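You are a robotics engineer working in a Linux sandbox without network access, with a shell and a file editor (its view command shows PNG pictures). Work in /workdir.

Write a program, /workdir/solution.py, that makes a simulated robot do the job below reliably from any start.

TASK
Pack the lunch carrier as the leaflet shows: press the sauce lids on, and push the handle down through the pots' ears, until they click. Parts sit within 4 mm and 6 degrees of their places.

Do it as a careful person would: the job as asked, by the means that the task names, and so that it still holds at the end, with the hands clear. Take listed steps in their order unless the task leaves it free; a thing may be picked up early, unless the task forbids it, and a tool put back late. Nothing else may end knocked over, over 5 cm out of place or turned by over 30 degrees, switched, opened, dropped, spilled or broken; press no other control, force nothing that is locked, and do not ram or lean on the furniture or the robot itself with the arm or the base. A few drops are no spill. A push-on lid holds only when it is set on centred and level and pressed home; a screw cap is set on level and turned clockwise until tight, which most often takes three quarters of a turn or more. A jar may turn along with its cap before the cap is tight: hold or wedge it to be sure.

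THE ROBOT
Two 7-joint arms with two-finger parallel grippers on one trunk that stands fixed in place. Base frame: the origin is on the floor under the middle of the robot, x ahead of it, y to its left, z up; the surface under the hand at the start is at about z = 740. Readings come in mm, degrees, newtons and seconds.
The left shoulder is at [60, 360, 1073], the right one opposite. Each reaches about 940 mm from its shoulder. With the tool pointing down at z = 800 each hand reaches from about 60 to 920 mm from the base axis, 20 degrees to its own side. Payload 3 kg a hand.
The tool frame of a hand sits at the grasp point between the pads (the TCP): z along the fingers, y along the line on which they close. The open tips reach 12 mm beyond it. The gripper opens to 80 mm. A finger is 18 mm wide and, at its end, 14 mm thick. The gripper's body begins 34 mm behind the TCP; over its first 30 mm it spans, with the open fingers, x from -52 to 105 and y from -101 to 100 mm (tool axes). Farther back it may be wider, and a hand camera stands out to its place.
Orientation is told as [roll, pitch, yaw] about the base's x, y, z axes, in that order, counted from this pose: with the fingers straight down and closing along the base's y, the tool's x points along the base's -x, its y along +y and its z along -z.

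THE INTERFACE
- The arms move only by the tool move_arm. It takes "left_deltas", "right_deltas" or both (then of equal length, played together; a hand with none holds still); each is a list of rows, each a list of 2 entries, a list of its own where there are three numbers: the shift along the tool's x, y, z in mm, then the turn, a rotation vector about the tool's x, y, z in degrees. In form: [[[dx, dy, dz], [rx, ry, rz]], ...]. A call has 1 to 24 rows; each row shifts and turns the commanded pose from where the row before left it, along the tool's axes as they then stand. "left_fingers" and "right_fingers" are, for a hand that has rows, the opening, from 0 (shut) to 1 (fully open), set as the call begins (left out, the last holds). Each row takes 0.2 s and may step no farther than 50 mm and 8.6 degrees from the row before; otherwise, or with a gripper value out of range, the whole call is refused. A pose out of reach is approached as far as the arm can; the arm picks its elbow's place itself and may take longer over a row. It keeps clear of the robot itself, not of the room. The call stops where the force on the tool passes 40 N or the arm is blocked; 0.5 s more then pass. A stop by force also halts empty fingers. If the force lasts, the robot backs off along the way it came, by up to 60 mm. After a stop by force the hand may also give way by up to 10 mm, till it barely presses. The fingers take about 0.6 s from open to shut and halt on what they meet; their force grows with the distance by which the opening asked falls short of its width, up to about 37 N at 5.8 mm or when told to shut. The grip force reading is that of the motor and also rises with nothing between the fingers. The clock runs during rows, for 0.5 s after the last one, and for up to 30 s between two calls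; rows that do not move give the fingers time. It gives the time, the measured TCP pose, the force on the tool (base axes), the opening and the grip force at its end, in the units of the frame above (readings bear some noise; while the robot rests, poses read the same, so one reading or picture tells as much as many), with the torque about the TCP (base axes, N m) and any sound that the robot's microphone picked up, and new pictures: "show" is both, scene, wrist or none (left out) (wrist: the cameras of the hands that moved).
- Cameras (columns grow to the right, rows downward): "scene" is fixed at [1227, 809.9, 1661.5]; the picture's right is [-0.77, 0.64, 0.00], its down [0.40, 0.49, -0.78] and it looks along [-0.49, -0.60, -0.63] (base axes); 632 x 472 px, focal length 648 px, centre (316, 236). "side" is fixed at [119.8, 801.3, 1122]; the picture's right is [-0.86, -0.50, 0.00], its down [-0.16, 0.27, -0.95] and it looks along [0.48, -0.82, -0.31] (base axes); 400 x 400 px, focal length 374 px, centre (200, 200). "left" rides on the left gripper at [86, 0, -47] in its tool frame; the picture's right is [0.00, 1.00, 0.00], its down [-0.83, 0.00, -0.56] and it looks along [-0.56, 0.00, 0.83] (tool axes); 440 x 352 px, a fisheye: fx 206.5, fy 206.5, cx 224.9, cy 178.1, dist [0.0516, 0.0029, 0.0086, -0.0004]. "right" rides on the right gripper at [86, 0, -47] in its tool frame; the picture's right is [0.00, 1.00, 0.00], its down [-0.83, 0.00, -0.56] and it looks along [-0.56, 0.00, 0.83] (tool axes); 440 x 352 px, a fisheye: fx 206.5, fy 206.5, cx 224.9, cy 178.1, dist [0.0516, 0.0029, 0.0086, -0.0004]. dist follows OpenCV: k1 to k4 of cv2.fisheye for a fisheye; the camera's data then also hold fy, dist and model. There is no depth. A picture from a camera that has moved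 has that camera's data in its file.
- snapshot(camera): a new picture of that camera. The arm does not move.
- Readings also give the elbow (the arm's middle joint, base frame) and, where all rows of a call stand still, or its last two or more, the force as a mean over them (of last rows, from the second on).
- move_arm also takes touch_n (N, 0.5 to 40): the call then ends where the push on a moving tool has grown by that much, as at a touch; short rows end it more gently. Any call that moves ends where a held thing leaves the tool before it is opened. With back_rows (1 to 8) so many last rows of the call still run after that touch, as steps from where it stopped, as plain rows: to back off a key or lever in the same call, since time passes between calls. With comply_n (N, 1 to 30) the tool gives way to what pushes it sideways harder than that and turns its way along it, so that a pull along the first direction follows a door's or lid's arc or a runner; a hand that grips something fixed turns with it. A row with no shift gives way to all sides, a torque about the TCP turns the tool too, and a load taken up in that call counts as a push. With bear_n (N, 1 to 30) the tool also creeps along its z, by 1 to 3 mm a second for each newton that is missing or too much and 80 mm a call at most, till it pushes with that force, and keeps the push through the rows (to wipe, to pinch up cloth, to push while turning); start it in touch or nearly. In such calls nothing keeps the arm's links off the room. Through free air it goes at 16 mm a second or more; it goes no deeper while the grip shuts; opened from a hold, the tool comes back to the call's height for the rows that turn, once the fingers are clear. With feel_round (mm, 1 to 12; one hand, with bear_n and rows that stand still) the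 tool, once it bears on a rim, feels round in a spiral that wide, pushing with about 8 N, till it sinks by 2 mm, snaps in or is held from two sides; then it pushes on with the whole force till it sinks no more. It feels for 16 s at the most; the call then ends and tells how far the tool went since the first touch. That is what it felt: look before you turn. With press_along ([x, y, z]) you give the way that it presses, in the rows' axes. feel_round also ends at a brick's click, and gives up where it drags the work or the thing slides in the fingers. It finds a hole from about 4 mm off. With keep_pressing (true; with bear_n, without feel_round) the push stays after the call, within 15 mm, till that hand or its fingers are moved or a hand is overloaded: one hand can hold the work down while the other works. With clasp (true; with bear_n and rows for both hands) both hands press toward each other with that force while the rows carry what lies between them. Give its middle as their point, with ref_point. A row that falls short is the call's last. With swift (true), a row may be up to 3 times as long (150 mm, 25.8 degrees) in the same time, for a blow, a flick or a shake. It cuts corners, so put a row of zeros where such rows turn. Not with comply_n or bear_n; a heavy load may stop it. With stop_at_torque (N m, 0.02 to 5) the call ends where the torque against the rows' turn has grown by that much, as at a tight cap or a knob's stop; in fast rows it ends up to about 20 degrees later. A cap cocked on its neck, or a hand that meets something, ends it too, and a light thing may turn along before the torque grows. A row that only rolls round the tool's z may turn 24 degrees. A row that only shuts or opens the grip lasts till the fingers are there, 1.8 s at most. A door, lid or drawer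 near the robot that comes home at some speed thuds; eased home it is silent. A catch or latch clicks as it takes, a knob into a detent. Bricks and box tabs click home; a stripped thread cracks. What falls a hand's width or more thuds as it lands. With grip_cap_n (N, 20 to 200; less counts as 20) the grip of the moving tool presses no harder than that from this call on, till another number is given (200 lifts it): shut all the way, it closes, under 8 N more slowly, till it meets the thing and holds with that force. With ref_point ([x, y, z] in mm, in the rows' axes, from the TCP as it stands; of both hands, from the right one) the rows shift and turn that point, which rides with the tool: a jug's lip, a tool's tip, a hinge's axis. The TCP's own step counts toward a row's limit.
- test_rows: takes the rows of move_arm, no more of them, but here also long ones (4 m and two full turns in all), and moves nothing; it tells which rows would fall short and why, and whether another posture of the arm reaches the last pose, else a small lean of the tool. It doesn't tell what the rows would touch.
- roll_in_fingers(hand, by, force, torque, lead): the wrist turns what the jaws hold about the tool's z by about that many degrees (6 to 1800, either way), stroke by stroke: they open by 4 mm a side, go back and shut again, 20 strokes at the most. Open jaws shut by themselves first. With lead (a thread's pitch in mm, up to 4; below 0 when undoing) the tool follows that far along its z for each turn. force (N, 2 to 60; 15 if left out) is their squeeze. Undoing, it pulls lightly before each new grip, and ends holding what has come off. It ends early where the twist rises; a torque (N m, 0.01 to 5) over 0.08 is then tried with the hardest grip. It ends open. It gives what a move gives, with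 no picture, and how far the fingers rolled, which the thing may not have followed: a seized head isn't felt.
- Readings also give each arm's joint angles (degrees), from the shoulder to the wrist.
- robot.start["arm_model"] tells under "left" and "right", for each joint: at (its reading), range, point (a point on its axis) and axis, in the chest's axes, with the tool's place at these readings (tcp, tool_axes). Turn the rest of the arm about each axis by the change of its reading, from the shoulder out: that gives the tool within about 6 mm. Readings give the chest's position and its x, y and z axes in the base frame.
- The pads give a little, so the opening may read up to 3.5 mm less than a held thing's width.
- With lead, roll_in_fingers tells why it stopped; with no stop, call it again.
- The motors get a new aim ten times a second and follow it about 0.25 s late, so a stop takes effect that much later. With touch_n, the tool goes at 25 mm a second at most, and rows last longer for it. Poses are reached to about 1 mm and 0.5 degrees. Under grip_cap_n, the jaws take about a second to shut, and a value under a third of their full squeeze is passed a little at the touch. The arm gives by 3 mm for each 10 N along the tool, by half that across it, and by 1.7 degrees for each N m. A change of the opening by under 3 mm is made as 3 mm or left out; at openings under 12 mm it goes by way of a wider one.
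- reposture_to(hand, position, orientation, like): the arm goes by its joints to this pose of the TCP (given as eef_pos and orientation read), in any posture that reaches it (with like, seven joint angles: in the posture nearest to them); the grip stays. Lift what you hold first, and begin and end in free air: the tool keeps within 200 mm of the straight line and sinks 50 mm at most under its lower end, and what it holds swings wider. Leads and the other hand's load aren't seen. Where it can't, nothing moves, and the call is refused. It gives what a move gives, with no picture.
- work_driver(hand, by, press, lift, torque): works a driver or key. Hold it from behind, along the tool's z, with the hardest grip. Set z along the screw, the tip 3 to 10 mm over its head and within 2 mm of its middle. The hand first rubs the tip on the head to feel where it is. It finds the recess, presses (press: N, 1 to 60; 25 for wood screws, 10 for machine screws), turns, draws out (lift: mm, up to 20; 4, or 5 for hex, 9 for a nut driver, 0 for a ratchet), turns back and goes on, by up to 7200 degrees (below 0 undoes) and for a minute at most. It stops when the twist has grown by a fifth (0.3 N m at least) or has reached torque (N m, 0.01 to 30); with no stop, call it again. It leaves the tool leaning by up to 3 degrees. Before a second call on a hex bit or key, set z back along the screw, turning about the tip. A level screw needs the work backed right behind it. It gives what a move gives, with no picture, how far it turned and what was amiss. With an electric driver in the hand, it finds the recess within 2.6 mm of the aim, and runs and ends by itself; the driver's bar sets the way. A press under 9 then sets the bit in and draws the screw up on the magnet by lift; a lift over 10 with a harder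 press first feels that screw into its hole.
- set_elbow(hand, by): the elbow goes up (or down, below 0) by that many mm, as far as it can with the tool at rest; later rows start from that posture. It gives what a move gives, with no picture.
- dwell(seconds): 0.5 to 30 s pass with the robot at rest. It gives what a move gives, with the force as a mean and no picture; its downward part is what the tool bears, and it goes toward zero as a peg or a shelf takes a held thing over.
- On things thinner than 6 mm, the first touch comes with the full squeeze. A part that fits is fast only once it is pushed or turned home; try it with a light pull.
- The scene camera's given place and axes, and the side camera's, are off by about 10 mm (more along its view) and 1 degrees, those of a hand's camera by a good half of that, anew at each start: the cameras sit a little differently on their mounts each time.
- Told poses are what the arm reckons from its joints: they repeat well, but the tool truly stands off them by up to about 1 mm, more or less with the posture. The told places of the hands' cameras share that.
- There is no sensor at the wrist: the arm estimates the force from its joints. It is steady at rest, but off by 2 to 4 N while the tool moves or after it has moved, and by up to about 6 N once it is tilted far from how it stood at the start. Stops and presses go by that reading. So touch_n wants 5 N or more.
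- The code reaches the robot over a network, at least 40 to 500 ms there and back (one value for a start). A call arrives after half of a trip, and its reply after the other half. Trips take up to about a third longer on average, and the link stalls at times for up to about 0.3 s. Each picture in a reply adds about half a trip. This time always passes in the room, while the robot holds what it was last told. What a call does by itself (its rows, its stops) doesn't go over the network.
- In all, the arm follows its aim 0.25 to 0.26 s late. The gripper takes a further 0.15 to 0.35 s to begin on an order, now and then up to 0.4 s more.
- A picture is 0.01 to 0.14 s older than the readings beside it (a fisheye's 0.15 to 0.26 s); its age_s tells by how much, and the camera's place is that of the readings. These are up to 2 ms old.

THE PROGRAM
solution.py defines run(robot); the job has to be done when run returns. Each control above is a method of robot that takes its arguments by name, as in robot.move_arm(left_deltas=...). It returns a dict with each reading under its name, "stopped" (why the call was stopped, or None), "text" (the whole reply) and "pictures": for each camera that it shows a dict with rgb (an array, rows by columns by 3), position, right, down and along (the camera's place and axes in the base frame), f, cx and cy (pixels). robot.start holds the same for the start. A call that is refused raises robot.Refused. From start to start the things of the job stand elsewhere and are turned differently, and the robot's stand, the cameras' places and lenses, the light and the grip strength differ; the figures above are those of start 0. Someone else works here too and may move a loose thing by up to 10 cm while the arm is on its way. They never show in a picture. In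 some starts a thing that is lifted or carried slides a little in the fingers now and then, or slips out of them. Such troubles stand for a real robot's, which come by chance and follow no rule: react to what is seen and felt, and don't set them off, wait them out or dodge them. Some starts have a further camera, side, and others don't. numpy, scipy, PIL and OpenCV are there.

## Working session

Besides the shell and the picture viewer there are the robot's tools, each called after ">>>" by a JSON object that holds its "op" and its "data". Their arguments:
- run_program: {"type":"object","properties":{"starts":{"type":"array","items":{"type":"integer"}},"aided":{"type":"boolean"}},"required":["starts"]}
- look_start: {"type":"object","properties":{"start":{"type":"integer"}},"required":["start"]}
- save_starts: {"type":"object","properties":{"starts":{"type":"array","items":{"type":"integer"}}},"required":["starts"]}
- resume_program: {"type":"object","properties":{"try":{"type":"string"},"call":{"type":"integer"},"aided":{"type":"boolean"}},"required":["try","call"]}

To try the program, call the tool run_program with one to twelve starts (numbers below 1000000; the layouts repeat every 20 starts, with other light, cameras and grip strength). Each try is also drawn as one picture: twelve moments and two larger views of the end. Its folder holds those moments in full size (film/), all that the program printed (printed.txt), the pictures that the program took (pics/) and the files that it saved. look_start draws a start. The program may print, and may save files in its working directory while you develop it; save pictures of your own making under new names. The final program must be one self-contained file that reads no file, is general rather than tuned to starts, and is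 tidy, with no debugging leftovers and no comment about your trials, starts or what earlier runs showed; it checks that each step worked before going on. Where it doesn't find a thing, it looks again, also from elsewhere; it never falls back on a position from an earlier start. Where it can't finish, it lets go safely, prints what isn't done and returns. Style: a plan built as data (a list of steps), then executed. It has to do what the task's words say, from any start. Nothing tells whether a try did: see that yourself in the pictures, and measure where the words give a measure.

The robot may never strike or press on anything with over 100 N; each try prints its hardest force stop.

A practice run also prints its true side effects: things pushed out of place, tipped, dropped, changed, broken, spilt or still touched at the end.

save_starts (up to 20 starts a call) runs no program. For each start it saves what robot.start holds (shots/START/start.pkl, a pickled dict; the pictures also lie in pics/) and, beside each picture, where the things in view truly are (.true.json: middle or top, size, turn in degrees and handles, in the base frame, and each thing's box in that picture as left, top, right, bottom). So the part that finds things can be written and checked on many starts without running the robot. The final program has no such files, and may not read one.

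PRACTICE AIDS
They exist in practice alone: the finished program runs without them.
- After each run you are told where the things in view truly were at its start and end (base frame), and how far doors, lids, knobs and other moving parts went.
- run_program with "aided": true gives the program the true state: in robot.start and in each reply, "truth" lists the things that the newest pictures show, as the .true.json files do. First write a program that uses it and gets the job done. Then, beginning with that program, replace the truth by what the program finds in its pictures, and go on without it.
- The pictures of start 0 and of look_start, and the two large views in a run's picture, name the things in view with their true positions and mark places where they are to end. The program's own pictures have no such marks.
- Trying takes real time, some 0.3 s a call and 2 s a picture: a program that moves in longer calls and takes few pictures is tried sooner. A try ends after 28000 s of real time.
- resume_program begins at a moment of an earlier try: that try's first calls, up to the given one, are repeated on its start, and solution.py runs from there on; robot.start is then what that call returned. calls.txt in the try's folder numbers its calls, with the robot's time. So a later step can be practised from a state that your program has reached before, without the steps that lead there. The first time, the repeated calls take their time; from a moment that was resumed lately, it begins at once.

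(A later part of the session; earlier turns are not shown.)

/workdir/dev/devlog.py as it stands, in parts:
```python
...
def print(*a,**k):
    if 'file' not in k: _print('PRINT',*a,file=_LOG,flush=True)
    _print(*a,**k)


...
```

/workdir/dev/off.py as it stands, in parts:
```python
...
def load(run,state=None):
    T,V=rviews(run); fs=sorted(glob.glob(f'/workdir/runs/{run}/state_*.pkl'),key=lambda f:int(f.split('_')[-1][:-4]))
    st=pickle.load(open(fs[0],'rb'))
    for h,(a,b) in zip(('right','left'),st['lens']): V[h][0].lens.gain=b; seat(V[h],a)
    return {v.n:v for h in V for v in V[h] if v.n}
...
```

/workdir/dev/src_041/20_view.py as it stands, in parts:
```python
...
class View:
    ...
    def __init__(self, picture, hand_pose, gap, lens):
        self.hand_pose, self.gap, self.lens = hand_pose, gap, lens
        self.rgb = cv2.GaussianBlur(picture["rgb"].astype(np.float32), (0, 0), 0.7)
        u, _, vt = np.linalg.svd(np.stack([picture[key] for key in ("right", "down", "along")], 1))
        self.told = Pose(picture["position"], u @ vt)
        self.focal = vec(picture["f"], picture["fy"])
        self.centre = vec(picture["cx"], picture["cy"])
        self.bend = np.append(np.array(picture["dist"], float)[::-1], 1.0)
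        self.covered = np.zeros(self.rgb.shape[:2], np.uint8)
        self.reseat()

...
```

>>> {"op": "run_program", "data": {"starts": [1300,1301,1303,1305,1306,1308,1309,1311,1313,1314,1316,1318]}}

```text
start 1300: the program ran to its end; ended at 809 s after 408 calls; force stops 0; side effects: none; picture: runs/041_start1300/film.png
truly, at the start (base frame, mm): blue carrier pot middle [640.0, -50.0, 773.0], turned -90.0 degrees; yellow carrier pot middle [683.0, 125.0, 773.0], turned -90.0 degrees; green carrier pot middle [522.0, 125.0, 773.0], turned -90.0 degrees; red carrier lid middle [727.0, 352.0, 763.0], turned 135.0 degrees; boiled potato middle [747.0, -168.0, 764.0], turned 87.0 degrees; corn cob slice middle [560.0, -175.0, 761.0], turned -90.0 degrees; boiled potato middle [821.0, -339.0, 756.0], turned 177.0 degrees; corn cob slice middle [738.0, -222.0, 761.0], turned 3.0 degrees; boiled potato middle [647.0, -175.0, 764.0], turned 10.0 degrees; corn cob slice middle [488.0, -175.0, 761.0], turned -90.0 degrees; boiled potato middle [468.0, -329.0, 764.0], turned 87.0 degrees; corn cob slice middle [488.0, -243.0, 761.0], turned -90.0 degrees; chilli sauce cup middle [560.0, 335.0, 762.0], turned -90.0 degrees; chilli sauce cup middle [560.0, 260.0, 762.0], turned -90.0 degrees; sauce cup lid middle [492.0, 397.0, 749.0], turned 92.0 degrees; sauce cup lid middle [449.0, 247.0, 752.0], turned -78.0 degrees
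truly, at the end (base frame, mm): blue carrier pot middle [640.0, -50.0, 773.0], turned -90.0 degrees; yellow carrier pot middle [640.0, -50.0, 818.0], turned -90.0 degrees; green carrier pot middle [640.0, -50.0, 863.0], turned -90.0 degrees; red carrier lid middle [642.0, -50.0, 898.0], turned 107.0 degrees; corn cob slice middle [614.0, -24.0, 811.0], turned 15.0 degrees; boiled potato middle [668.0, -77.0, 769.0], turned -85.0 degrees; corn cob slice middle [667.0, -76.0, 811.0], turned 18.0 degrees; boiled potato middle [614.0, -23.0, 769.0], turned 54.0 degrees; corn cob slice middle [668.0, -23.0, 811.0], turned -165.0 degrees; boiled potato middle [613.0, -76.0, 769.0], turned 117.0 degrees; corn cob slice middle [613.0, -77.0, 811.0], turned -75.0 degrees; chilli sauce cup middle [642.0, -20.0, 857.0], turned -57.0 degrees; chilli sauce cup middle [640.0, -80.0, 857.0], turned -105.0 degrees; sauce cup lid middle [642.0, -20.0, 870.0], turned 109.0 degrees; sauce cup lid middle [640.0, -80.0, 870.0], turned -109.0 degrees; carrier handle middle [640.0, -50.0, 862.0], turned -89.0 degrees
a sauce cup into each ring of the green pot: the fingers missed the sauce cup
The lunch carrier is packed.

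start 1301: the program ran to its end; ended at 920 s after 465 calls; force stops 0; side effects: none; picture: runs/041_start1301/film.png
truly, at the start (base frame, mm): blue carrier pot middle [640.0, -100.0, 773.0], turned -90.0 degrees; yellow carrier pot middle [683.0, 75.0, 773.0], turned -90.0 degrees; green carrier pot middle [469.0, 10.0, 773.0], turned 89.0 degrees; red carrier lid middle [751.0, 260.0, 763.0], turned 180.0 degrees; boiled potato middle [816.0, -444.0, 756.0], turned -4.0 degrees; corn cob slice middle [779.0, -367.0, 753.0], turned -13.0 degrees; boiled potato middle [718.0, -294.0, 764.0], turned -40.0 degrees; corn cob slice middle [550.0, -280.0, 761.0], turned 88.0 degrees; boiled potato middle [647.0, -225.0, 764.0], turned 10.0 degrees; corn cob slice middle [499.0, -195.0, 761.0], turned 28.0 degrees; boiled potato middle [646.0, -293.0, 764.0], turned 60.0 degrees; corn cob slice middle [491.0, -324.0, 761.0], turned 170.0 degrees; chilli sauce cup middle [526.0, 342.0, 759.0], turned -164.0 degrees; chilli sauce cup middle [560.0, 210.0, 762.0], turned -90.0 degrees; sauce cup lid middle [447.0, 331.0, 749.0], turned -49.0 degrees; sauce cup lid middle [629.0, 331.0, 752.0], turned 11.0 degrees
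truly, at the end (base frame, mm): blue carrier pot middle [641.0, -100.0, 773.0], turned -90.0 degrees; yellow carrier pot middle [640.0, -101.0, 818.0], turned -90.0 degrees; green carrier pot middle [641.0, -102.0, 863.0], turned 90.0 degrees; red carrier lid middle [643.0, -101.0, 898.0], turned 150.0 degrees; boiled potato middle [666.0, -127.0, 769.0], turned 38.0 degrees; corn cob slice middle [668.0, -128.0, 811.0], turned 47.0 degrees; boiled potato middle [614.0, -127.0, 769.0], turned 29.0 degrees; corn cob slice middle [613.0, -73.0, 811.0], turned 149.0 degrees; corn cob slice middle [668.0, -75.0, 811.0], turned -1.0 degrees; boiled potato middle [613.0, -73.0, 769.0], turned 150.0 degrees; corn cob slice middle [614.0, -128.0, 811.0], turned 140.0 degrees; chilli sauce cup middle [641.0, -72.0, 857.0], turned 154.0 degrees; chilli sauce cup middle [640.0, -132.0, 857.0], turned -135.0 degrees; sauce cup lid middle [640.0, -132.0, 870.0], turned -78.0 degrees; sauce cup lid middle [641.0, -72.0, 870.0], turned 11.0 degrees; carrier handle middle [641.0, -100.0, 862.0], turned -90.0 degrees
a potato into each quarter of the blue pot: the right hand did not arrive: stopped in row 8 (right hand): the held thing left the tool; the commanded pose is now the measured one
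a sauce cup into each ring of the green pot: the left hand did not arrive: stopped in row 7 (left hand): the held thing left the tool; the commanded pose is now the measured one
The lunch carrier is packed.

start 1303: the program ran to its end; ended at 831 s after 372 calls; force stops 0; side effects: none; picture: runs/041_start1303/film.png
truly, at the start (base frame, mm): blue carrier pot middle [640.0, -100.0, 773.0], turned -90.0 degrees; yellow carrier pot middle [683.0, 75.0, 773.0], turned -90.0 degrees; green carrier pot middle [470.0, -44.0, 773.0], turned -69.0 degrees; red carrier lid middle [748.0, 314.0, 763.0], turned 178.0 degrees; boiled potato middle [718.0, -226.0, 764.0], turned -90.0 degrees; corn cob slice middle [560.0, -225.0, 761.0], turned -90.0 degrees; boiled potato middle [718.0, -293.0, 764.0], turned -40.0 degrees; corn cob slice middle [649.0, -302.0, 761.0], turned -10.0 degrees; boiled potato middle [647.0, -225.0, 764.0], turned 10.0 degrees; corn cob slice middle [488.0, -225.0, 761.0], turned -90.0 degrees; boiled potato middle [805.0, -379.0, 756.0], turned 154.0 degrees; corn cob slice middle [555.0, -312.0, 761.0], turned -27.0 degrees; chilli sauce cup middle [458.0, 344.0, 758.0], turned 43.0 degrees; chilli sauce cup middle [556.0, 272.0, 762.0], turned -28.0 degrees; sauce cup lid middle [521.0, 103.0, 752.0], turned 145.0 degrees; sauce cup lid middle [485.0, 210.0, 752.0], turned -90.0 degrees
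truly, at the end (base frame, mm): blue carrier pot middle [641.0, -100.0, 773.0], turned -90.0 degrees; yellow carrier pot middle [641.0, -100.0, 818.0], turned -90.0 degrees; green carrier pot middle [642.0, -100.0, 863.0], turned -90.0 degrees; red carrier lid middle [643.0, -101.0, 898.0], turned 133.0 degrees; boiled potato middle [614.0, -126.0, 769.0], turned 180.0 degrees; corn cob slice middle [614.0, -75.0, 811.0], turned 14.0 degrees; boiled potato middle [614.0, -73.0, 769.0], turned 50.0 degrees; corn cob slice middle [668.0, -127.0, 811.0], turned 47.0 degrees; boiled potato middle [667.0, -72.0, 769.0], turned -5.0 degrees; corn cob slice middle [668.0, -73.0, 811.0], turned -165.0 degrees; boiled potato middle [669.0, -127.0, 769.0], turned 109.0 degrees; corn cob slice middle [613.0, -127.0, 811.0], turned -42.0 degrees; chilli sauce cup middle [644.0, -130.0, 857.0], turned 90.0 degrees; chilli sauce cup middle [643.0, -70.0, 857.0], turned -45.0 degrees; sauce cup lid middle [643.0, -70.0, 870.0], turned 130.0 degrees; sauce cup lid middle [644.0, -130.0, 870.0], turned -119.0 degrees
a corn slice into each quarter of the yellow pot: the right hand did not arrive: stopped in row 3 (right hand): the held thing left the tool; the commanded pose is now the measured one
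The lunch carrier is packed.

start 1305: the program ran to its end; ended at 673 s after 340 calls; force stops 0; side effects: none; picture: runs/041_start1305/film.png
truly, at the start (base frame, mm): blue carrier pot middle [640.0, -150.0, 773.0], turned -90.0 degrees; yellow carrier pot middle [683.0, 25.0, 773.0], turned -90.0 degrees; green carrier pot middle [522.0, 25.0, 773.0], turned -90.0 degrees; red carrier lid middle [709.0, 261.0, 763.0], turned 79.0 degrees; boiled potato middle [821.0, -419.0, 756.0], turned 61.0 degrees; corn cob slice middle [560.0, -275.0, 761.0], turned -90.0 degrees; boiled potato middle [718.0, -344.0, 764.0], turned -40.0 degrees; corn cob slice middle [497.0, -334.0, 761.0], turned 28.0 degrees; boiled potato middle [647.0, -275.0, 764.0], turned 10.0 degrees; corn cob slice middle [494.0, -248.0, 761.0], turned 14.0 degrees; boiled potato middle [565.0, -332.0, 764.0], turned 88.0 degrees; corn cob slice middle [467.0, -444.0, 761.0], turned -114.0 degrees; chilli sauce cup middle [553.0, 299.0, 754.0], turned 54.0 degrees; chilli sauce cup middle [560.0, 160.0, 762.0], turned -90.0 degrees; sauce cup lid middle [472.0, 260.0, 752.0], turned 18.0 degrees; sauce cup lid middle [485.0, 160.0, 752.0], turned -90.0 degrees
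truly, at the end (base frame, mm): blue carrier pot middle [641.0, -150.0, 773.0], turned -90.0 degrees; yellow carrier pot middle [640.0, -150.0, 818.0], turned -90.0 degrees; green carrier pot middle [641.0, -151.0, 863.0], turned -91.0 degrees; red carrier lid middle [641.0, -151.0, 898.0], turned 34.0 degrees; boiled potato middle [612.0, -122.0, 769.0], turned 151.0 degrees; corn cob slice middle [612.0, -123.0, 811.0], turned -30.0 degrees; boiled potato middle [668.0, -122.0, 769.0], turned -10.0 degrees; corn cob slice middle [613.0, -177.0, 811.0], turned 60.0 degrees; boiled potato middle [614.0, -176.0, 769.0], turned 100.0 degrees; corn cob slice middle [667.0, -123.0, 811.0], turned -16.0 degrees; boiled potato middle [666.0, -176.0, 769.0], turned 164.0 degrees; corn cob slice middle [667.0, -178.0, 811.0], turned 21.0 degrees; chilli sauce cup middle [639.0, -181.0, 857.0], turned 54.0 degrees; chilli sauce cup middle [642.0, -122.0, 857.0], turned -46.0 degrees; sauce cup lid middle [642.0, -122.0, 870.0], turned 0.0 degrees; sauce cup lid middle [639.0, -181.0, 870.0], turned -91.0 degrees
The lunch carrier is packed.

start 1306: the program ran to its end; ended at 909 s after 456 calls; force stops 0; side effects: none; picture: runs/041_start1306/film.png
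truly, at the start (base frame, mm): blue carrier pot middle [640.0, -150.0, 773.0], turned -90.0 degrees; yellow carrier pot middle [683.0, 25.0, 773.0], turned -90.0 degrees; green carrier pot middle [522.0, 25.0, 773.0], turned -90.0 degrees; red carrier lid middle [745.0, 205.0, 763.0], turned -107.0 degrees; boiled potato middle [718.0, -276.0, 764.0], turned -90.0 degrees; corn cob slice middle [560.0, -275.0, 761.0], turned -90.0 degrees; boiled potato middle [628.0, -363.0, 764.0], turned 32.0 degrees; corn cob slice middle [705.0, -368.0, 761.0], turned -173.0 degrees; boiled potato middle [647.0, -275.0, 764.0], turned 10.0 degrees; corn cob slice middle [546.0, -369.0, 761.0], turned -136.0 degrees; boiled potato middle [459.0, -426.0, 764.0], turned -172.0 degrees; corn cob slice middle [509.0, -298.0, 761.0], turned 88.0 degrees; chilli sauce cup middle [560.0, 235.0, 762.0], turned -90.0 degrees; chilli sauce cup middle [618.0, 159.0, 762.0], turned 61.0 degrees; sauce cup lid middle [485.0, 235.0, 752.0], turned -90.0 degrees; sauce cup lid middle [485.0, 160.0, 752.0], turned -90.0 degrees
truly, at the end (base frame, mm): blue carrier pot middle [649.0, -152.0, 773.0], turned -88.0 degrees; yellow carrier pot middle [650.0, -152.0, 818.0], turned -88.0 degrees; green carrier pot middle [651.0, -154.0, 863.0], turned -88.0 degrees; red carrier lid middle [652.0, -152.0, 898.0], turned -135.0 degrees; boiled potato middle [678.0, -177.0, 772.0], turned 178.0 degrees; corn cob slice middle [622.0, -125.0, 811.0], turned 17.0 degrees; boiled potato middle [675.0, -126.0, 772.0], turned 124.0 degrees; corn cob slice middle [678.0, -178.0, 811.0], turned -148.0 degrees; boiled potato middle [624.0, -179.0, 769.0], turned -137.0 degrees; corn cob slice middle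 [625.0, -180.0, 811.0], turned -163.0 degrees; boiled potato middle [621.0, -125.0, 769.0], turned 145.0 degrees; corn cob slice middle [678.0, -123.0, 811.0], turned 30.0 degrees; chilli sauce cup middle [652.0, -183.0, 857.0], turned 178.0 degrees; chilli sauce cup middle [649.0, -124.0, 857.0], turned 107.0 degrees; sauce cup lid middle [652.0, -183.0, 870.0], turned -87.0 degrees; sauce cup lid middle [649.0, -124.0, 870.0], turned -73.0 degrees
a potato into each quarter of the blue pot: the right hand did not arrive: stopped in row 4 (right hand): the held thing left the tool; the commanded pose is now the measured one
a potato into each quarter of the blue pot: the right hand did not arrive: stopped in row 12 (right hand): the held thing left the tool; the commanded pose is now the measured one
a corn slice into each quarter of the yellow pot: the right hand did not arrive: stopped in row 6 (right hand): the held thing left the tool; the commanded pose is now the measured one
The lunch carrier is packed.

start 1308: the program ran to its end; ended at 783 s after 396 calls; force stops 0; side effects: none; picture: runs/041_start1308/film.png
truly, at the start (base frame, mm): blue carrier pot middle [642.0, -269.0, 773.0], turned -90.0 degrees; yellow carrier pot middle [684.0, -94.0, 773.0], turned -90.0 degrees; green carrier pot middle [523.0, -95.0, 773.0], turned -90.0 degrees; red carrier lid middle [733.0, 157.0, 763.0], turned -47.0 degrees; boiled potato middle [785.0, -578.0, 756.0], turned 69.0 degrees; corn cob slice middle [563.0, -394.0, 761.0], turned -90.0 degrees; boiled potato middle [698.0, -479.0, 764.0], turned 116.0 degrees; corn cob slice middle [727.0, -392.0, 761.0], turned 64.0 degrees; boiled potato middle [531.0, -239.0, 764.0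], turned 81.0 degrees; corn cob slice middle [491.0, -395.0, 761.0], turned -90.0 degrees; boiled potato middle [631.0, -466.0, 764.0], turned 39.0 degrees; corn cob slice middle [473.0, -504.0, 761.0], turned 179.0 degrees; chilli sauce cup middle [559.0, 116.0, 762.0], turned -90.0 degrees; chilli sauce cup middle [560.0, 41.0, 762.0], turned -90.0 degrees; sauce cup lid middle [477.0, 179.0, 749.0], turned 42.0 degrees; sauce cup lid middle [484.0, 86.0, 752.0], turned 132.0 degrees
truly, at the end (base frame, mm): blue carrier pot middle [642.0, -269.0, 773.0], turned -90.0 degrees; yellow carrier pot middle [642.0, -269.0, 818.0], turned -90.0 degrees; green carrier pot middle [643.0, -269.0, 863.0], turned -90.0 degrees; red carrier lid middle [644.0, -269.0, 898.0], turned -107.0 degrees; boiled potato middle [615.0, -242.0, 769.0], turned -170.0 degrees; corn cob slice middle [615.0, -242.0, 811.0], turned 17.0 degrees; boiled potato middle [615.0, -294.0, 769.0], turned -173.0 degrees; corn cob slice middle [668.0, -295.0, 811.0], turned 65.0 degrees; boiled potato middle [671.0, -240.0, 769.0], turned 97.0 degrees; corn cob slice middle [670.0, -241.0, 811.0], turned -164.0 degrees; boiled potato middle [671.0, -295.0, 769.0], turned -6.0 degrees; corn cob slice middle [615.0, -296.0, 811.0], turned -120.0 degrees; chilli sauce cup middle [643.0, -298.0, 857.0], turned -163.0 degrees; chilli sauce cup middle [642.0, -239.0, 857.0], turned -59.0 degrees; sauce cup lid middle [643.0, -298.0, 870.0], turned 29.0 degrees; sauce cup lid middle [642.0, -239.0, 870.0], turned 130.0 degrees
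a potato into each quarter of the blue pot: the fingers missed the potato
The lunch carrier is packed.

start 1309: the program ran to its end; ended at 942 s after 403 calls; force stops 0; side effects: none; picture: runs/041_start1309/film.png
truly, at the start (base frame, mm): blue carrier pot middle [606.0, -58.0, 773.0], turned -170.0 degrees; yellow carrier pot middle [683.0, 125.0, 773.0], turned -90.0 degrees; green carrier pot middle [522.0, 125.0, 773.0], turned -90.0 degrees; red carrier lid middle [755.0, 330.0, 763.0], turned 67.0 degrees; boiled potato middle [825.0, -345.0, 757.0], turned 170.0 degrees; corn cob slice middle [560.0, -175.0, 761.0], turned -90.0 degrees; boiled potato middle [674.0, -245.0, 764.0], turned -86.0 degrees; corn cob slice middle [751.0, -178.0, 761.0], turned -25.0 degrees; boiled potato middle [647.0, -175.0, 764.0], turned 10.0 degrees; corn cob slice middle [475.0, -174.0, 761.0], turned -157.0 degrees; boiled potato middle [598.0, -249.0, 764.0], turned 11.0 degrees; corn cob slice middle [540.0, -235.0, 761.0], turned 2.0 degrees; chilli sauce cup middle [560.0, 335.0, 762.0], turned -90.0 degrees; chilli sauce cup middle [573.0, 273.0, 762.0], turned -78.0 degrees; sauce cup lid middle [454.0, 397.0, 749.0], turned 85.0 degrees; sauce cup lid middle [475.0, 259.0, 752.0], turned -145.0 degrees
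truly, at the end (base frame, mm): blue carrier pot middle [606.0, -58.0, 773.0], turned -170.0 degrees; yellow carrier pot middle [607.0, -58.0, 818.0], turned -170.0 degrees; green carrier pot middle [607.0, -58.0, 863.0], turned -170.0 degrees; red carrier lid middle [607.0, -57.0, 898.0], turned 2.0 degrees; boiled potato middle [584.0, -90.0, 769.0], turned -69.0 degrees; corn cob slice middle [628.0, -26.0, 811.0], turned -109.0 degrees; boiled potato middle [638.0, -80.0, 769.0], turned -45.0 degrees; corn cob slice middle [585.0, -90.0, 811.0], turned -104.0 degrees; boiled potato middle [573.0, -36.0, 769.0], turned 56.0 degrees; corn cob slice middle [638.0, -80.0, 811.0], turned -56.0 degrees; boiled potato middle [628.0, -26.0, 769.0], turned 66.0 degrees; corn cob slice middle [575.0, -37.0, 811.0], turned 58.0 degrees; chilli sauce cup middle [635.0, -54.0, 857.0], turned 176.0 degrees; chilli sauce cup middle [577.0, -64.0, 857.0], turned 7.0 degrees; sauce cup lid middle [635.0, -54.0, 870.0], turned -25.0 degrees; sauce cup lid middle [577.0, -64.0, 870.0], turned 122.0 degrees
The lunch carrier is packed.

start 1311: the program ran to its end; ended at 860 s after 438 calls; force stops 0; side effects: none; picture: runs/041_start1311/film.png
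truly, at the start (base frame, mm): blue carrier pot middle [640.0, -200.0, 773.0], turned -90.0 degrees; yellow carrier pot middle [683.0, -25.0, 773.0], turned -90.0 degrees; green carrier pot middle [522.0, -25.0, 773.0], turned -90.0 degrees; red carrier lid middle [754.0, 202.0, 763.0], turned -117.0 degrees; boiled potato middle [818.0, -463.0, 756.0], turned -31.0 degrees; corn cob slice middle [576.0, -355.0, 761.0], turned -82.0 degrees; boiled potato middle [582.0, -419.0, 764.0], turned -62.0 degrees; corn cob slice middle [470.0, -511.0, 761.0], turned -129.0 degrees; boiled potato middle [647.0, -325.0, 764.0], turned 10.0 degrees; corn cob slice middle [488.0, -325.0, 761.0], turned -90.0 degrees; boiled potato middle [646.0, -392.0, 764.0], turned 60.0 degrees; corn cob slice middle [461.0, -433.0, 761.0], turned 103.0 degrees; chilli sauce cup middle [560.0, 185.0, 762.0], turned -90.0 degrees; chilli sauce cup middle [560.0, 110.0, 762.0], turned -90.0 degrees; sauce cup lid middle [485.0, 185.0, 752.0], turned -90.0 degrees; sauce cup lid middle [485.0, 110.0, 752.0], turned -90.0 degrees
truly, at the end (base frame, mm): blue carrier pot middle [640.0, -200.0, 773.0], turned -90.0 degrees; yellow carrier pot middle [640.0, -199.0, 818.0], turned -90.0 degrees; green carrier pot middle [639.0, -200.0, 863.0], turned -90.0 degrees; red carrier lid middle [641.0, -199.0, 898.0], turned -176.0 degrees; boiled potato middle [612.0, -173.0, 769.0], turned 85.0 degrees; corn cob slice middle [612.0, -173.0, 811.0], turned -22.0 degrees; boiled potato middle [668.0, -225.0, 769.0], turned 12.0 degrees; corn cob slice middle [614.0, -226.0, 811.0], turned -84.0 degrees; corn cob slice middle [669.0, -171.0, 811.0], turned -165.0 degrees; boiled potato middle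 [612.0, -226.0, 769.0], turned 0.0 degrees; corn cob slice middle [668.0, -226.0, 811.0], turned -121.0 degrees; chilli sauce cup middle [640.0, -229.0, 857.0], turned -179.0 degrees; chilli sauce cup middle [639.0, -170.0, 857.0], turned -44.0 degrees; sauce cup lid middle [640.0, -229.0, 870.0], turned -75.0 degrees; sauce cup lid middle [639.0, -170.0, 870.0], turned -75.0 degrees; carrier handle middle [640.0, -200.0, 862.0], turned -90.0 degrees
a potato into each quarter of the blue pot: the fingers missed the potato
The lunch carrier is packed.

start 1313: the program ran to its end; ended at 741 s after 379 calls; force stops 0; side effects: none; picture: runs/041_start1313/film.png
truly, at the start (base frame, mm): blue carrier pot middle [640.0, -150.0, 773.0], turned -90.0 degrees; yellow carrier pot middle [683.0, 25.0, 773.0], turned -90.0 degrees; green carrier pot middle [522.0, 25.0, 773.0], turned -90.0 degrees; red carrier lid middle [773.0, 209.0, 762.0], turned -29.0 degrees; boiled potato middle [828.0, -447.0, 758.0], turned -169.0 degrees; corn cob slice middle [470.0, -429.0, 761.0], turned -4.0 degrees; boiled potato middle [736.0, -310.0, 764.0], turned -128.0 degrees; corn cob slice middle [558.0, -320.0, 761.0], turned -123.0 degrees; boiled potato middle [647.0, -275.0, 764.0], turned 10.0 degrees; corn cob slice middle [496.0, -245.0, 761.0], turned 53.0 degrees; boiled potato middle [646.0, -343.0, 764.0], turned 60.0 degrees; corn cob slice middle [474.0, -340.0, 761.0], turned -143.0 degrees; chilli sauce cup middle [564.0, 289.0, 759.0], turned -22.0 degrees; chilli sauce cup middle [560.0, 160.0, 762.0], turned -90.0 degrees; sauce cup lid middle [468.0, 277.0, 752.0], turned 80.0 degrees; sauce cup lid middle [478.0, 176.0, 752.0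], turned 140.0 degrees
truly, at the end (base frame, mm): blue carrier pot middle [640.0, -150.0, 773.0], turned -90.0 degrees; yellow carrier pot middle [639.0, -149.0, 818.0], turned -90.0 degrees; green carrier pot middle [640.0, -151.0, 863.0], turned -90.0 degrees; red carrier lid middle [640.0, -150.0, 898.0], turned -29.0 degrees; boiled potato middle [667.0, -176.0, 769.0], turned -133.0 degrees; corn cob slice middle [666.0, -176.0, 811.0], turned 132.0 degrees; boiled potato middle [613.0, -176.0, 769.0], turned 157.0 degrees; corn cob slice middle [611.0, -123.0, 811.0], turned -78.0 degrees; boiled potato middle [669.0, -122.0, 769.0], turned -35.0 degrees; corn cob slice middle [667.0, -122.0, 811.0], turned 23.0 degrees; boiled potato middle [614.0, -122.0, 769.0], turned 150.0 degrees; corn cob slice middle [613.0, -177.0, 811.0], turned -113.0 degrees; chilli sauce cup middle [639.0, -180.0, 857.0], turned -157.0 degrees; chilli sauce cup middle [640.0, -120.0, 857.0], turned -46.0 degrees; sauce cup lid middle [640.0, -120.0, 870.0], turned 49.0 degrees; sauce cup lid middle [640.0, -180.0, 872.0], turned 153.0 degrees
The lunch carrier is packed.

start 1314: the program ran to its end; ended at 835 s after 398 calls; force stops 0; side effects: none; picture: runs/041_start1314/film.png
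truly, at the start (base frame, mm): blue carrier pot middle [585.0, -46.0, 773.0], turned -178.0 degrees; yellow carrier pot middle [683.0, 125.0, 773.0], turned -90.0 degrees; green carrier pot middle [522.0, 125.0, 773.0], turned -90.0 degrees; red carrier lid middle [762.0, 328.0, 763.0], turned 102.0 degrees; boiled potato middle [718.0, -176.0, 764.0], turned -90.0 degrees; corn cob slice middle [461.0, -332.0, 761.0], turned 29.0 degrees; boiled potato middle [753.0, -291.0, 764.0], turned 50.0 degrees; corn cob slice middle [584.0, -239.0, 761.0], turned 169.0 degrees; boiled potato middle [647.0, -175.0, 764.0], turned 10.0 degrees; corn cob slice middle [488.0, -175.0, 761.0], turned -90.0 degrees; boiled potato middle [646.0, -243.0, 764.0], turned 60.0 degrees; corn cob slice middle [508.0, -262.0, 761.0], turned -176.0 degrees; chilli sauce cup middle [635.0, 351.0, 762.0], turned 81.0 degrees; chilli sauce cup middle [560.0, 260.0, 762.0], turned -90.0 degrees; sauce cup lid middle [447.0, 376.0, 750.0], turned -133.0 degrees; sauce cup lid middle [466.0, 253.0, 752.0], turned 96.0 degrees
truly, at the end (base frame, mm): blue carrier pot middle [585.0, -46.0, 773.0], turned -178.0 degrees; yellow carrier pot middle [583.0, -46.0, 818.0], turned -178.0 degrees; green carrier pot middle [584.0, -45.0, 863.0], turned -178.0 degrees; red carrier lid middle [583.0, -45.0, 898.0], turned 89.0 degrees; boiled potato middle [556.0, -20.0, 769.0], turned 47.0 degrees; corn cob slice middle [557.0, -75.0, 811.0], turned 61.0 degrees; boiled potato middle [560.0, -74.0, 769.0], turned -37.0 degrees; corn cob slice middle [611.0, -18.0, 811.0], turned 156.0 degrees; boiled potato middle [612.0, -72.0, 769.0], turned 27.0 degrees; corn cob slice middle [611.0, -72.0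, 811.0], turned 2.0 degrees; boiled potato middle [611.0, -16.0, 769.0], turned 77.0 degrees; corn cob slice middle [554.0, -20.0, 811.0], turned -148.0 degrees; chilli sauce cup middle [554.0, -45.0, 857.0], turned -164.0 degrees; chilli sauce cup middle [614.0, -44.0, 857.0], turned -178.0 degrees; sauce cup lid middle [554.0, -45.0, 870.0], turned -57.0 degrees; sauce cup lid middle [614.0, -44.0, 870.0], turned 141.0 degrees
the green pot onto the yellow one: the right hand did not arrive: stopped in row 6 (right hand): the held thing left the tool; the commanded pose is now the measured one
a sauce cup into each ring of the green pot: the left hand did not arrive: stopped in row 16 (left hand): the held thing left the tool; the commanded pose is now the measured one
The lunch carrier is packed.

start 1316: the program ran to its end; ended at 695 s after 350 calls; force stops 0; side effects: none; picture: runs/041_start1316/film.png
truly, at the start (base frame, mm): blue carrier pot middle [640.0, -50.0, 773.0], turned -90.0 degrees; yellow carrier pot middle [683.0, 125.0, 773.0], turned -90.0 degrees; green carrier pot middle [481.0, 96.0, 773.0], turned -84.0 degrees; red carrier lid middle [770.0, 352.0, 762.0], turned 3.0 degrees; boiled potato middle [718.0, -176.0, 764.0], turned -90.0 degrees; corn cob slice middle [558.0, -273.0, 761.0], turned 116.0 degrees; boiled potato middle [733.0, -303.0, 764.0], turned 140.0 degrees; corn cob slice middle [463.0, -327.0, 761.0], turned 59.0 degrees; boiled potato middle [647.0, -175.0, 764.0], turned 10.0 degrees; corn cob slice middle [488.0, -175.0, 761.0], turned -90.0 degrees; boiled potato middle [624.0, -264.0, 764.0], turned -178.0 degrees; corn cob slice middle [488.0, -243.0, 761.0], turned -90.0 degrees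; chilli sauce cup middle [555.0, 369.0, 762.0], turned 87.0 degrees; chilli sauce cup middle [507.0, 249.0, 762.0], turned -5.0 degrees; sauce cup lid middle [635.0, 258.0, 752.0], turned -131.0 degrees; sauce cup lid middle [428.0, -68.0, 750.0], turned -108.0 degrees
truly, at the end (base frame, mm): blue carrier pot middle [640.0, -50.0, 773.0], turned -90.0 degrees; yellow carrier pot middle [640.0, -51.0, 818.0], turned -90.0 degrees; green carrier pot middle [640.0, -50.0, 863.0], turned -90.0 degrees; red carrier lid middle [641.0, -50.0, 898.0], turned 3.0 degrees; boiled potato middle [613.0, -77.0, 769.0], turned 180.0 degrees; corn cob slice middle [667.0, -24.0, 811.0], turned 71.0 degrees; boiled potato middle [666.0, -77.0, 769.0], turned -144.0 degrees; corn cob slice middle [668.0, -78.0, 811.0], turned 179.0 degrees; boiled potato middle [667.0, -22.0, 769.0], turned -5.0 degrees; corn cob slice middle [613.0, -24.0, 811.0], turned -75.0 degrees; boiled potato middle [611.0, -23.0, 769.0], turned -89.0 degrees; corn cob slice middle [613.0, -78.0, 811.0], turned -75.0 degrees; chilli sauce cup middle [639.0, -21.0, 857.0], turned 57.0 degrees; chilli sauce cup middle [641.0, -79.0, 857.0], turned 11.0 degrees; sauce cup lid middle [641.0, -79.0, 870.0], turned -176.0 degrees; sauce cup lid middle [639.0, -21.0, 870.0], turned -18.0 degrees
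The lunch carrier is packed.

start 1318: the program ran to its end; ended at 827 s after 404 calls; force stops 0; side effects: none; picture: runs/041_start1318/film.png
truly, at the start (base frame, mm): blue carrier pot middle [640.0, -50.0, 773.0], turned -90.0 degrees; yellow carrier pot middle [683.0, 125.0, 773.0], turned -90.0 degrees; green carrier pot middle [522.0, 125.0, 773.0], turned -90.0 degrees; red carrier lid middle [685.0, 394.0, 762.0], turned 75.0 degrees; boiled potato middle [827.0, -333.0, 757.0], turned 93.0 degrees; corn cob slice middle [560.0, -175.0, 761.0], turned -90.0 degrees; boiled potato middle [744.0, -156.0, 764.0], turned -109.0 degrees; corn cob slice middle [462.0, -340.0, 761.0], turned -180.0 degrees; boiled potato middle [647.0, -175.0, 764.0], turned 10.0 degrees; corn cob slice middle [488.0, -175.0, 761.0], turned -90.0 degrees; boiled potato middle [729.0, -260.0, 764.0], turned -34.0 degrees; corn cob slice middle [527.0, -264.0, 761.0], turned 55.0 degrees; chilli sauce cup middle [585.0, 262.0, 762.0], turned -54.0 degrees; chilli sauce cup middle [485.0, 390.0, 759.0], turned 23.0 degrees; sauce cup lid middle [676.0, 253.0, 752.0], turned 34.0 degrees; sauce cup lid middle [471.0, 262.0, 752.0], turned 3.0 degrees
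truly, at the end (base frame, mm): blue carrier pot middle [641.0, -50.0, 773.0], turned -90.0 degrees; yellow carrier pot middle [640.0, -50.0, 818.0], turned -90.0 degrees; green carrier pot middle [640.0, -49.0, 863.0], turned -89.0 degrees; red carrier lid middle [641.0, -49.0, 898.0], turned 40.0 degrees; corn cob slice middle [667.0, -22.0, 811.0], turned -75.0 degrees; boiled potato middle [615.0, -24.0, 769.0], turned 71.0 degrees; corn cob slice middle [667.0, -76.0, 811.0], turned -59.0 degrees; boiled potato middle [614.0, -77.0, 769.0], turned 99.0 degrees; corn cob slice middle [614.0, -77.0, 811.0], turned -90.0 degrees; boiled potato middle [668.0, -78.0, 769.0], turned -34.0 degrees; corn cob slice middle [613.0, -24.0, 811.0], turned 85.0 degrees; chilli sauce cup middle [641.0, -79.0, 857.0], turned -100.0 degrees; chilli sauce cup middle [641.0, -18.0, 857.0], turned -6.0 degrees; sauce cup lid middle [641.0, -79.0, 870.0], turned -10.0 degrees; sauce cup lid middle [641.0, -18.0, 870.0], turned -7.0 degrees; carrier handle middle [641.0, -50.0, 862.0], turned -90.0 degrees
the red lid onto the green pot: the left hand did not arrive: stopped in row 5 (left hand): the held thing left the tool; the commanded pose is now the measured one
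The lunch carrier is packed.
```

```bash
cd /workdir; cmp solution.py dev/final_041.py && echo same; ls runs/041_start1306 runs/041_start1306/film; ls runs/041_start1306/pics | wc -l; ls runs/041_start1306/pics | sed -n 1,90p | tr '\n' ' '; grep -n -i -E "snap|click" runs/041_start1306/calls.txt | head -5 | cut -c1-200; sed -n 40,44p runs/041_start1306/calls.txt | cut -c1-250
```

```text
same
runs/041_start1306:
calls.txt
film
film.png
pics
printed.txt
solution.py

runs/041_start1306/film:
00_0s.png
01_42s.png
02_71s.png
03_128s.png
04_160s.png
05_223s.png
06_279s.png
07_387s.png
08_478s.png
09_663s.png
10_777s.png
11_909s.png
236
000_left.json 000_left.png 000_right.json 000_right.png 000_scene.json 000_scene.png 000_side.json 000_side.png 004_right.json 004_right.png 006_right.json 006_right.png 009_right.json 009_right.png 012_right.json 012_right.png 014_right.json 014_right.png 017_right.json 017_right.png 019_right.json 019_right.png 022_right.json 022_right.png 024_right.json 024_right.png 028_left.json 028_left.png 031_left.json 031_left.png 033_left.json 033_left.png 036_left.json 036_left.png 038_left.json 038_left.png 041_left.json 041_left.png 043_left.json 043_left.png 046_left.json 046_left.png 048_left.json 048_left.png 052_right.json 052_right.png 055_right.json 055_right.png 066_right.json 066_right.png 069_right.json 069_right.png 071_right.json 071_right.png 075_left.json 075_left.png 077_left.json 077_left.png 079_left.json 079_left.png 084_right.json 084_right.png 086_right.json 086_right.png 093_right.json 093_right.png 102_right.json 102_right.png 104_right.json 104_right.png 107_right.json 107_right.png 109_right.json 109_right.png 111_right.json 111_right.png 124_right.json 124_right.png 127_right.json 127_right.png 129_right.json 129_right.png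 132_right.json 132_right.png 144_right.json 144_right.png 147_right.json 147_right.png 153_right.json 153_right.png 40 94.5 s move_arm
41 95.3 s move_arm
42 97.3 s move_arm
43 98.1 s move_arm
44 100.5 s move_arm
```

View /workdir/runs/041_start1306/film.png

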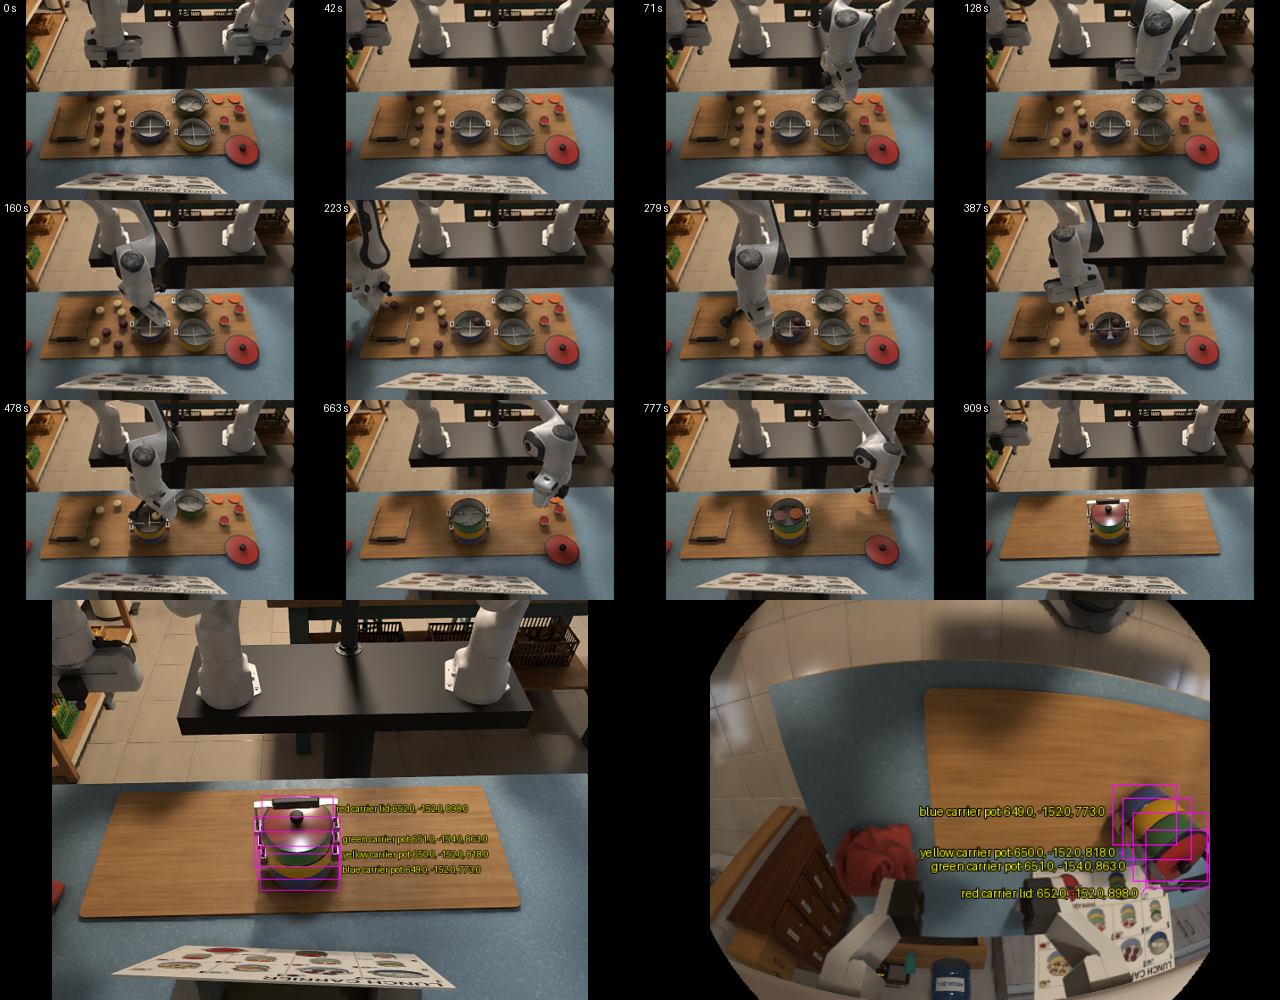

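```bash
cd /workdir; cat > /tmp/m41.py <<'E'
import glob,json,cv2,numpy as np,os
ims=[]
for r in sorted(glob.glob('runs/041_start*')):
    f=sorted(glob.glob(r+'/film/*.png'))[-1]; im=cv2.imread(f); h,w=im.shape[:2]
    hsv=cv2.cvtColor(im,cv2.COLOR_BGR2HSV); m=((hsv[...,0]>35)&(hsv[...,0]<85)&(hsv[...,1]>90)&(hsv[...,2]>40)).astype(np.float32)
    m[:int(.35*h)]=0; m[int(.82*h):]=0; m[:,:int(.2*w)]=0; m[:,int(.8*w):]=0
    y,x=np.unravel_index(cv2.blur(m,(41,21)).argmax(),m.shape)
    c=cv2.resize(cv2.getRectSubPix(im,(150,150),(float(x),float(y-12))),(320,320),interpolation=cv2.INTER_CUBIC); cv2.putText(c,r[-4:],(4,18),0,.6,(0,255,255),2); ims.append(c)
cv2.imwrite('v/end41.png',np.vstack([np.hstack(ims[i:i+4]) for i in range(0,12,4)]))
T={}
for l in open('runs/041_start1306/calls.txt'):
    p=l.split()
    if p and p[0].isdigit(): T[int(p[0])]=float(p[1])
out=[]
for f in sorted(glob.glob('runs/041_start1306/pics/*.json')):
    n=int(os.path.basename(f)[:3]); j=json.load(open(f))
    if 48<n<235 and 'position' in j: out.append((n,os.path.basename(f)[4],round(T.get(n,0)),np.round(j['position']).astype(int).tolist()))
for o in out: print(*o)
E
python3 /tmp/m41.py | cut -c1-60 | paste - - - | head -30
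```

```text
52 r 116 [580, -444, 938]	55 r 122 [578, -448, 848]	66 r 145 [550, -139, 1077]
69 r 150 [549, -359, 1076]	71 r 154 [549, -578, 1076]	75 l 161 [551, -19, 1078]
77 l 164 [551, 182, 1078]	79 l 168 [551, 381, 1078]	84 r 179 [387, -424, 959]
86 r 186 [391, -424, 868]	93 r 196 [598, -104, 934]	102 r 214 [615, -121, 948]
104 r 220 [686, -418, 939]	107 r 225 [685, -424, 848]	109 r 229 [696, -414, 930]
111 r 234 [698, -422, 839]	124 r 260 [483, -582, 938]	127 r 263 [486, -585, 848]
129 r 267 [507, -588, 908]	132 r 272 [506, -605, 814]	144 r 300 [484, -583, 938]
147 r 304 [482, -584, 848]	153 r 317 [601, -190, 914]	161 r 334 [670, -122, 947]
164 r 345 [756, -338, 959]	166 r 348 [754, -334, 868]	176 r 368 [550, -139, 1076]
178 r 373 [549, -359, 1078]	180 r 374 [550, -579, 1078]	184 l 380 [550, -20, 1078]
186 l 388 [551, 181, 1078]	188 l 391 [551, 381, 1078]	192 r 399 [641, -104, 948]
194 r 406 [641, -194, 948]	196 r 408 [661, -168, 948]	208 r 428 [667, -175, 947]
219 r 447 [676, -176, 948]	222 r 454 [692, -242, 960]	224 r 458 [686, -244, 869]
231 r 472 [609, -197, 934]		
```

View /workdir/v/end41.png

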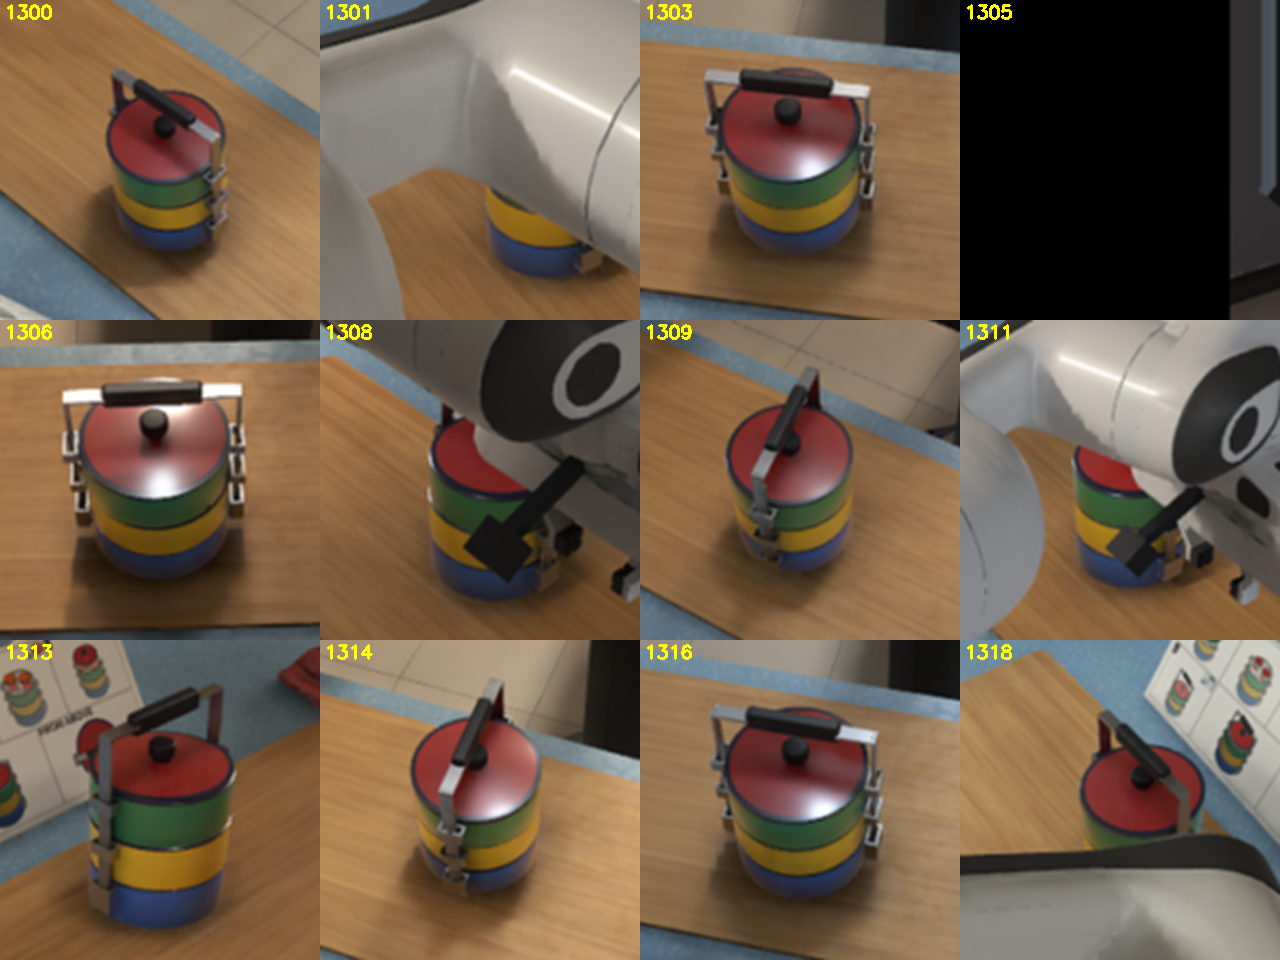

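```bash
cd /workdir; cat > /tmp/m42.py <<'E'
import glob,cv2,numpy as np
ims=[]
for n in (161,196,208,219):
    im=cv2.imread(f'runs/041_start1306/pics/{n}_right.png'); im=np.clip((im/255.)**.6*255,0,255).astype(np.uint8)
    c=cv2.resize(cv2.getRectSubPix(im,(170,170),(225.,238.)),(400,400),interpolation=cv2.INTER_CUBIC); cv2.putText(c,f'1306 #{n}',(4,18),0,.6,(0,255,255),2); ims.append(c)
row=[]
for s in (1305,1308):
    im=cv2.imread(f'runs/041_start{s}/film.png'); row.append(cv2.resize(im[600:],(800,250)))
cv2.imwrite('v/p1306.png',np.vstack([np.hstack(ims),np.hstack(row)]))
E
python3 /tmp/m42.py; grep -n -E "^TOP" runs/0[23]*_start*/log.txt | awk '{t=$NF; e=$3; c=(t>25)?"rolled":"level"; d=(e>15)?"flagged":"passed"; print c,d}' | sort | uniq -c; grep -E "^TOP " runs/0[234]*_start*/log.txt | awk '$NF>25 && $NF<=180 && $3<=15 && /true-est/' | cut -c1-160 | head -20
```

```text
     41 level flagged
    514 level passed
    181 rolled flagged
     17 rolled passed
runs/028_start809/log.txt:TOP tilt 0 toward 0 | true-est [1.2 0.2 1.3] tilt 104
runs/028_start809/log.txt:TOP tilt 0 toward 0 | true-est [1.1 0.4 1.3] tilt 104
runs/028_start809/log.txt:TOP tilt 0 toward 0 | true-est [1.1 0.2 1.3] tilt 104
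runs/028_start809/log.txt:TOP tilt 0 toward 0 | true-est [1.1 0.5 1.2] tilt 104
runs/028_start809/log.txt:TOP tilt 0 toward 0 | true-est [1.  0.4 1.2] tilt 104
runs/028_start809/log.txt:TOP tilt 0 toward 0 | true-est [0.8 0.3 1.2] tilt 104
runs/028_start809/log.txt:TOP tilt 0 toward 0 | true-est [1.2 0.4 1.5] tilt 104
runs/028_start809/log.txt:TOP tilt 0 toward 0 | true-est [0.9 0.3 1.1] tilt 104
runs/028_start809/log.txt:TOP tilt 0 toward 0 | true-est [0.7 0.4 1.3] tilt 104
runs/028_start821/log.txt:TOP tilt 0 toward 0 | true-est [-1.1  1.2 -0.8] tilt 64
runs/028_start821/log.txt:TOP tilt 0 toward 0 | true-est [-0.9  1.1 -0.6] tilt 64
runs/028_start821/log.txt:TOP tilt 0 toward 0 | true-est [-1.1  1.3 -0.8] tilt 64
runs/028_start821/log.txt:TOP tilt 0 toward 0 | true-est [-1.   1.  -0.4] tilt 64
runs/028_start821/log.txt:TOP tilt 0 toward 0 | true-est [-1.   1.3 -0.8] tilt 64
runs/028_start821/log.txt:TOP tilt 0 toward 0 | true-est [-1.   1.2 -0.9] tilt 64
runs/028_start821/log.txt:TOP tilt 0 toward 0 | true-est [-0.9 -0.9  2.4] tilt 64
runs/034_start1105/log.txt:TOP tilt 0 toward 0 | true-est [-62.3  -9.1   1.6] tilt 30
```

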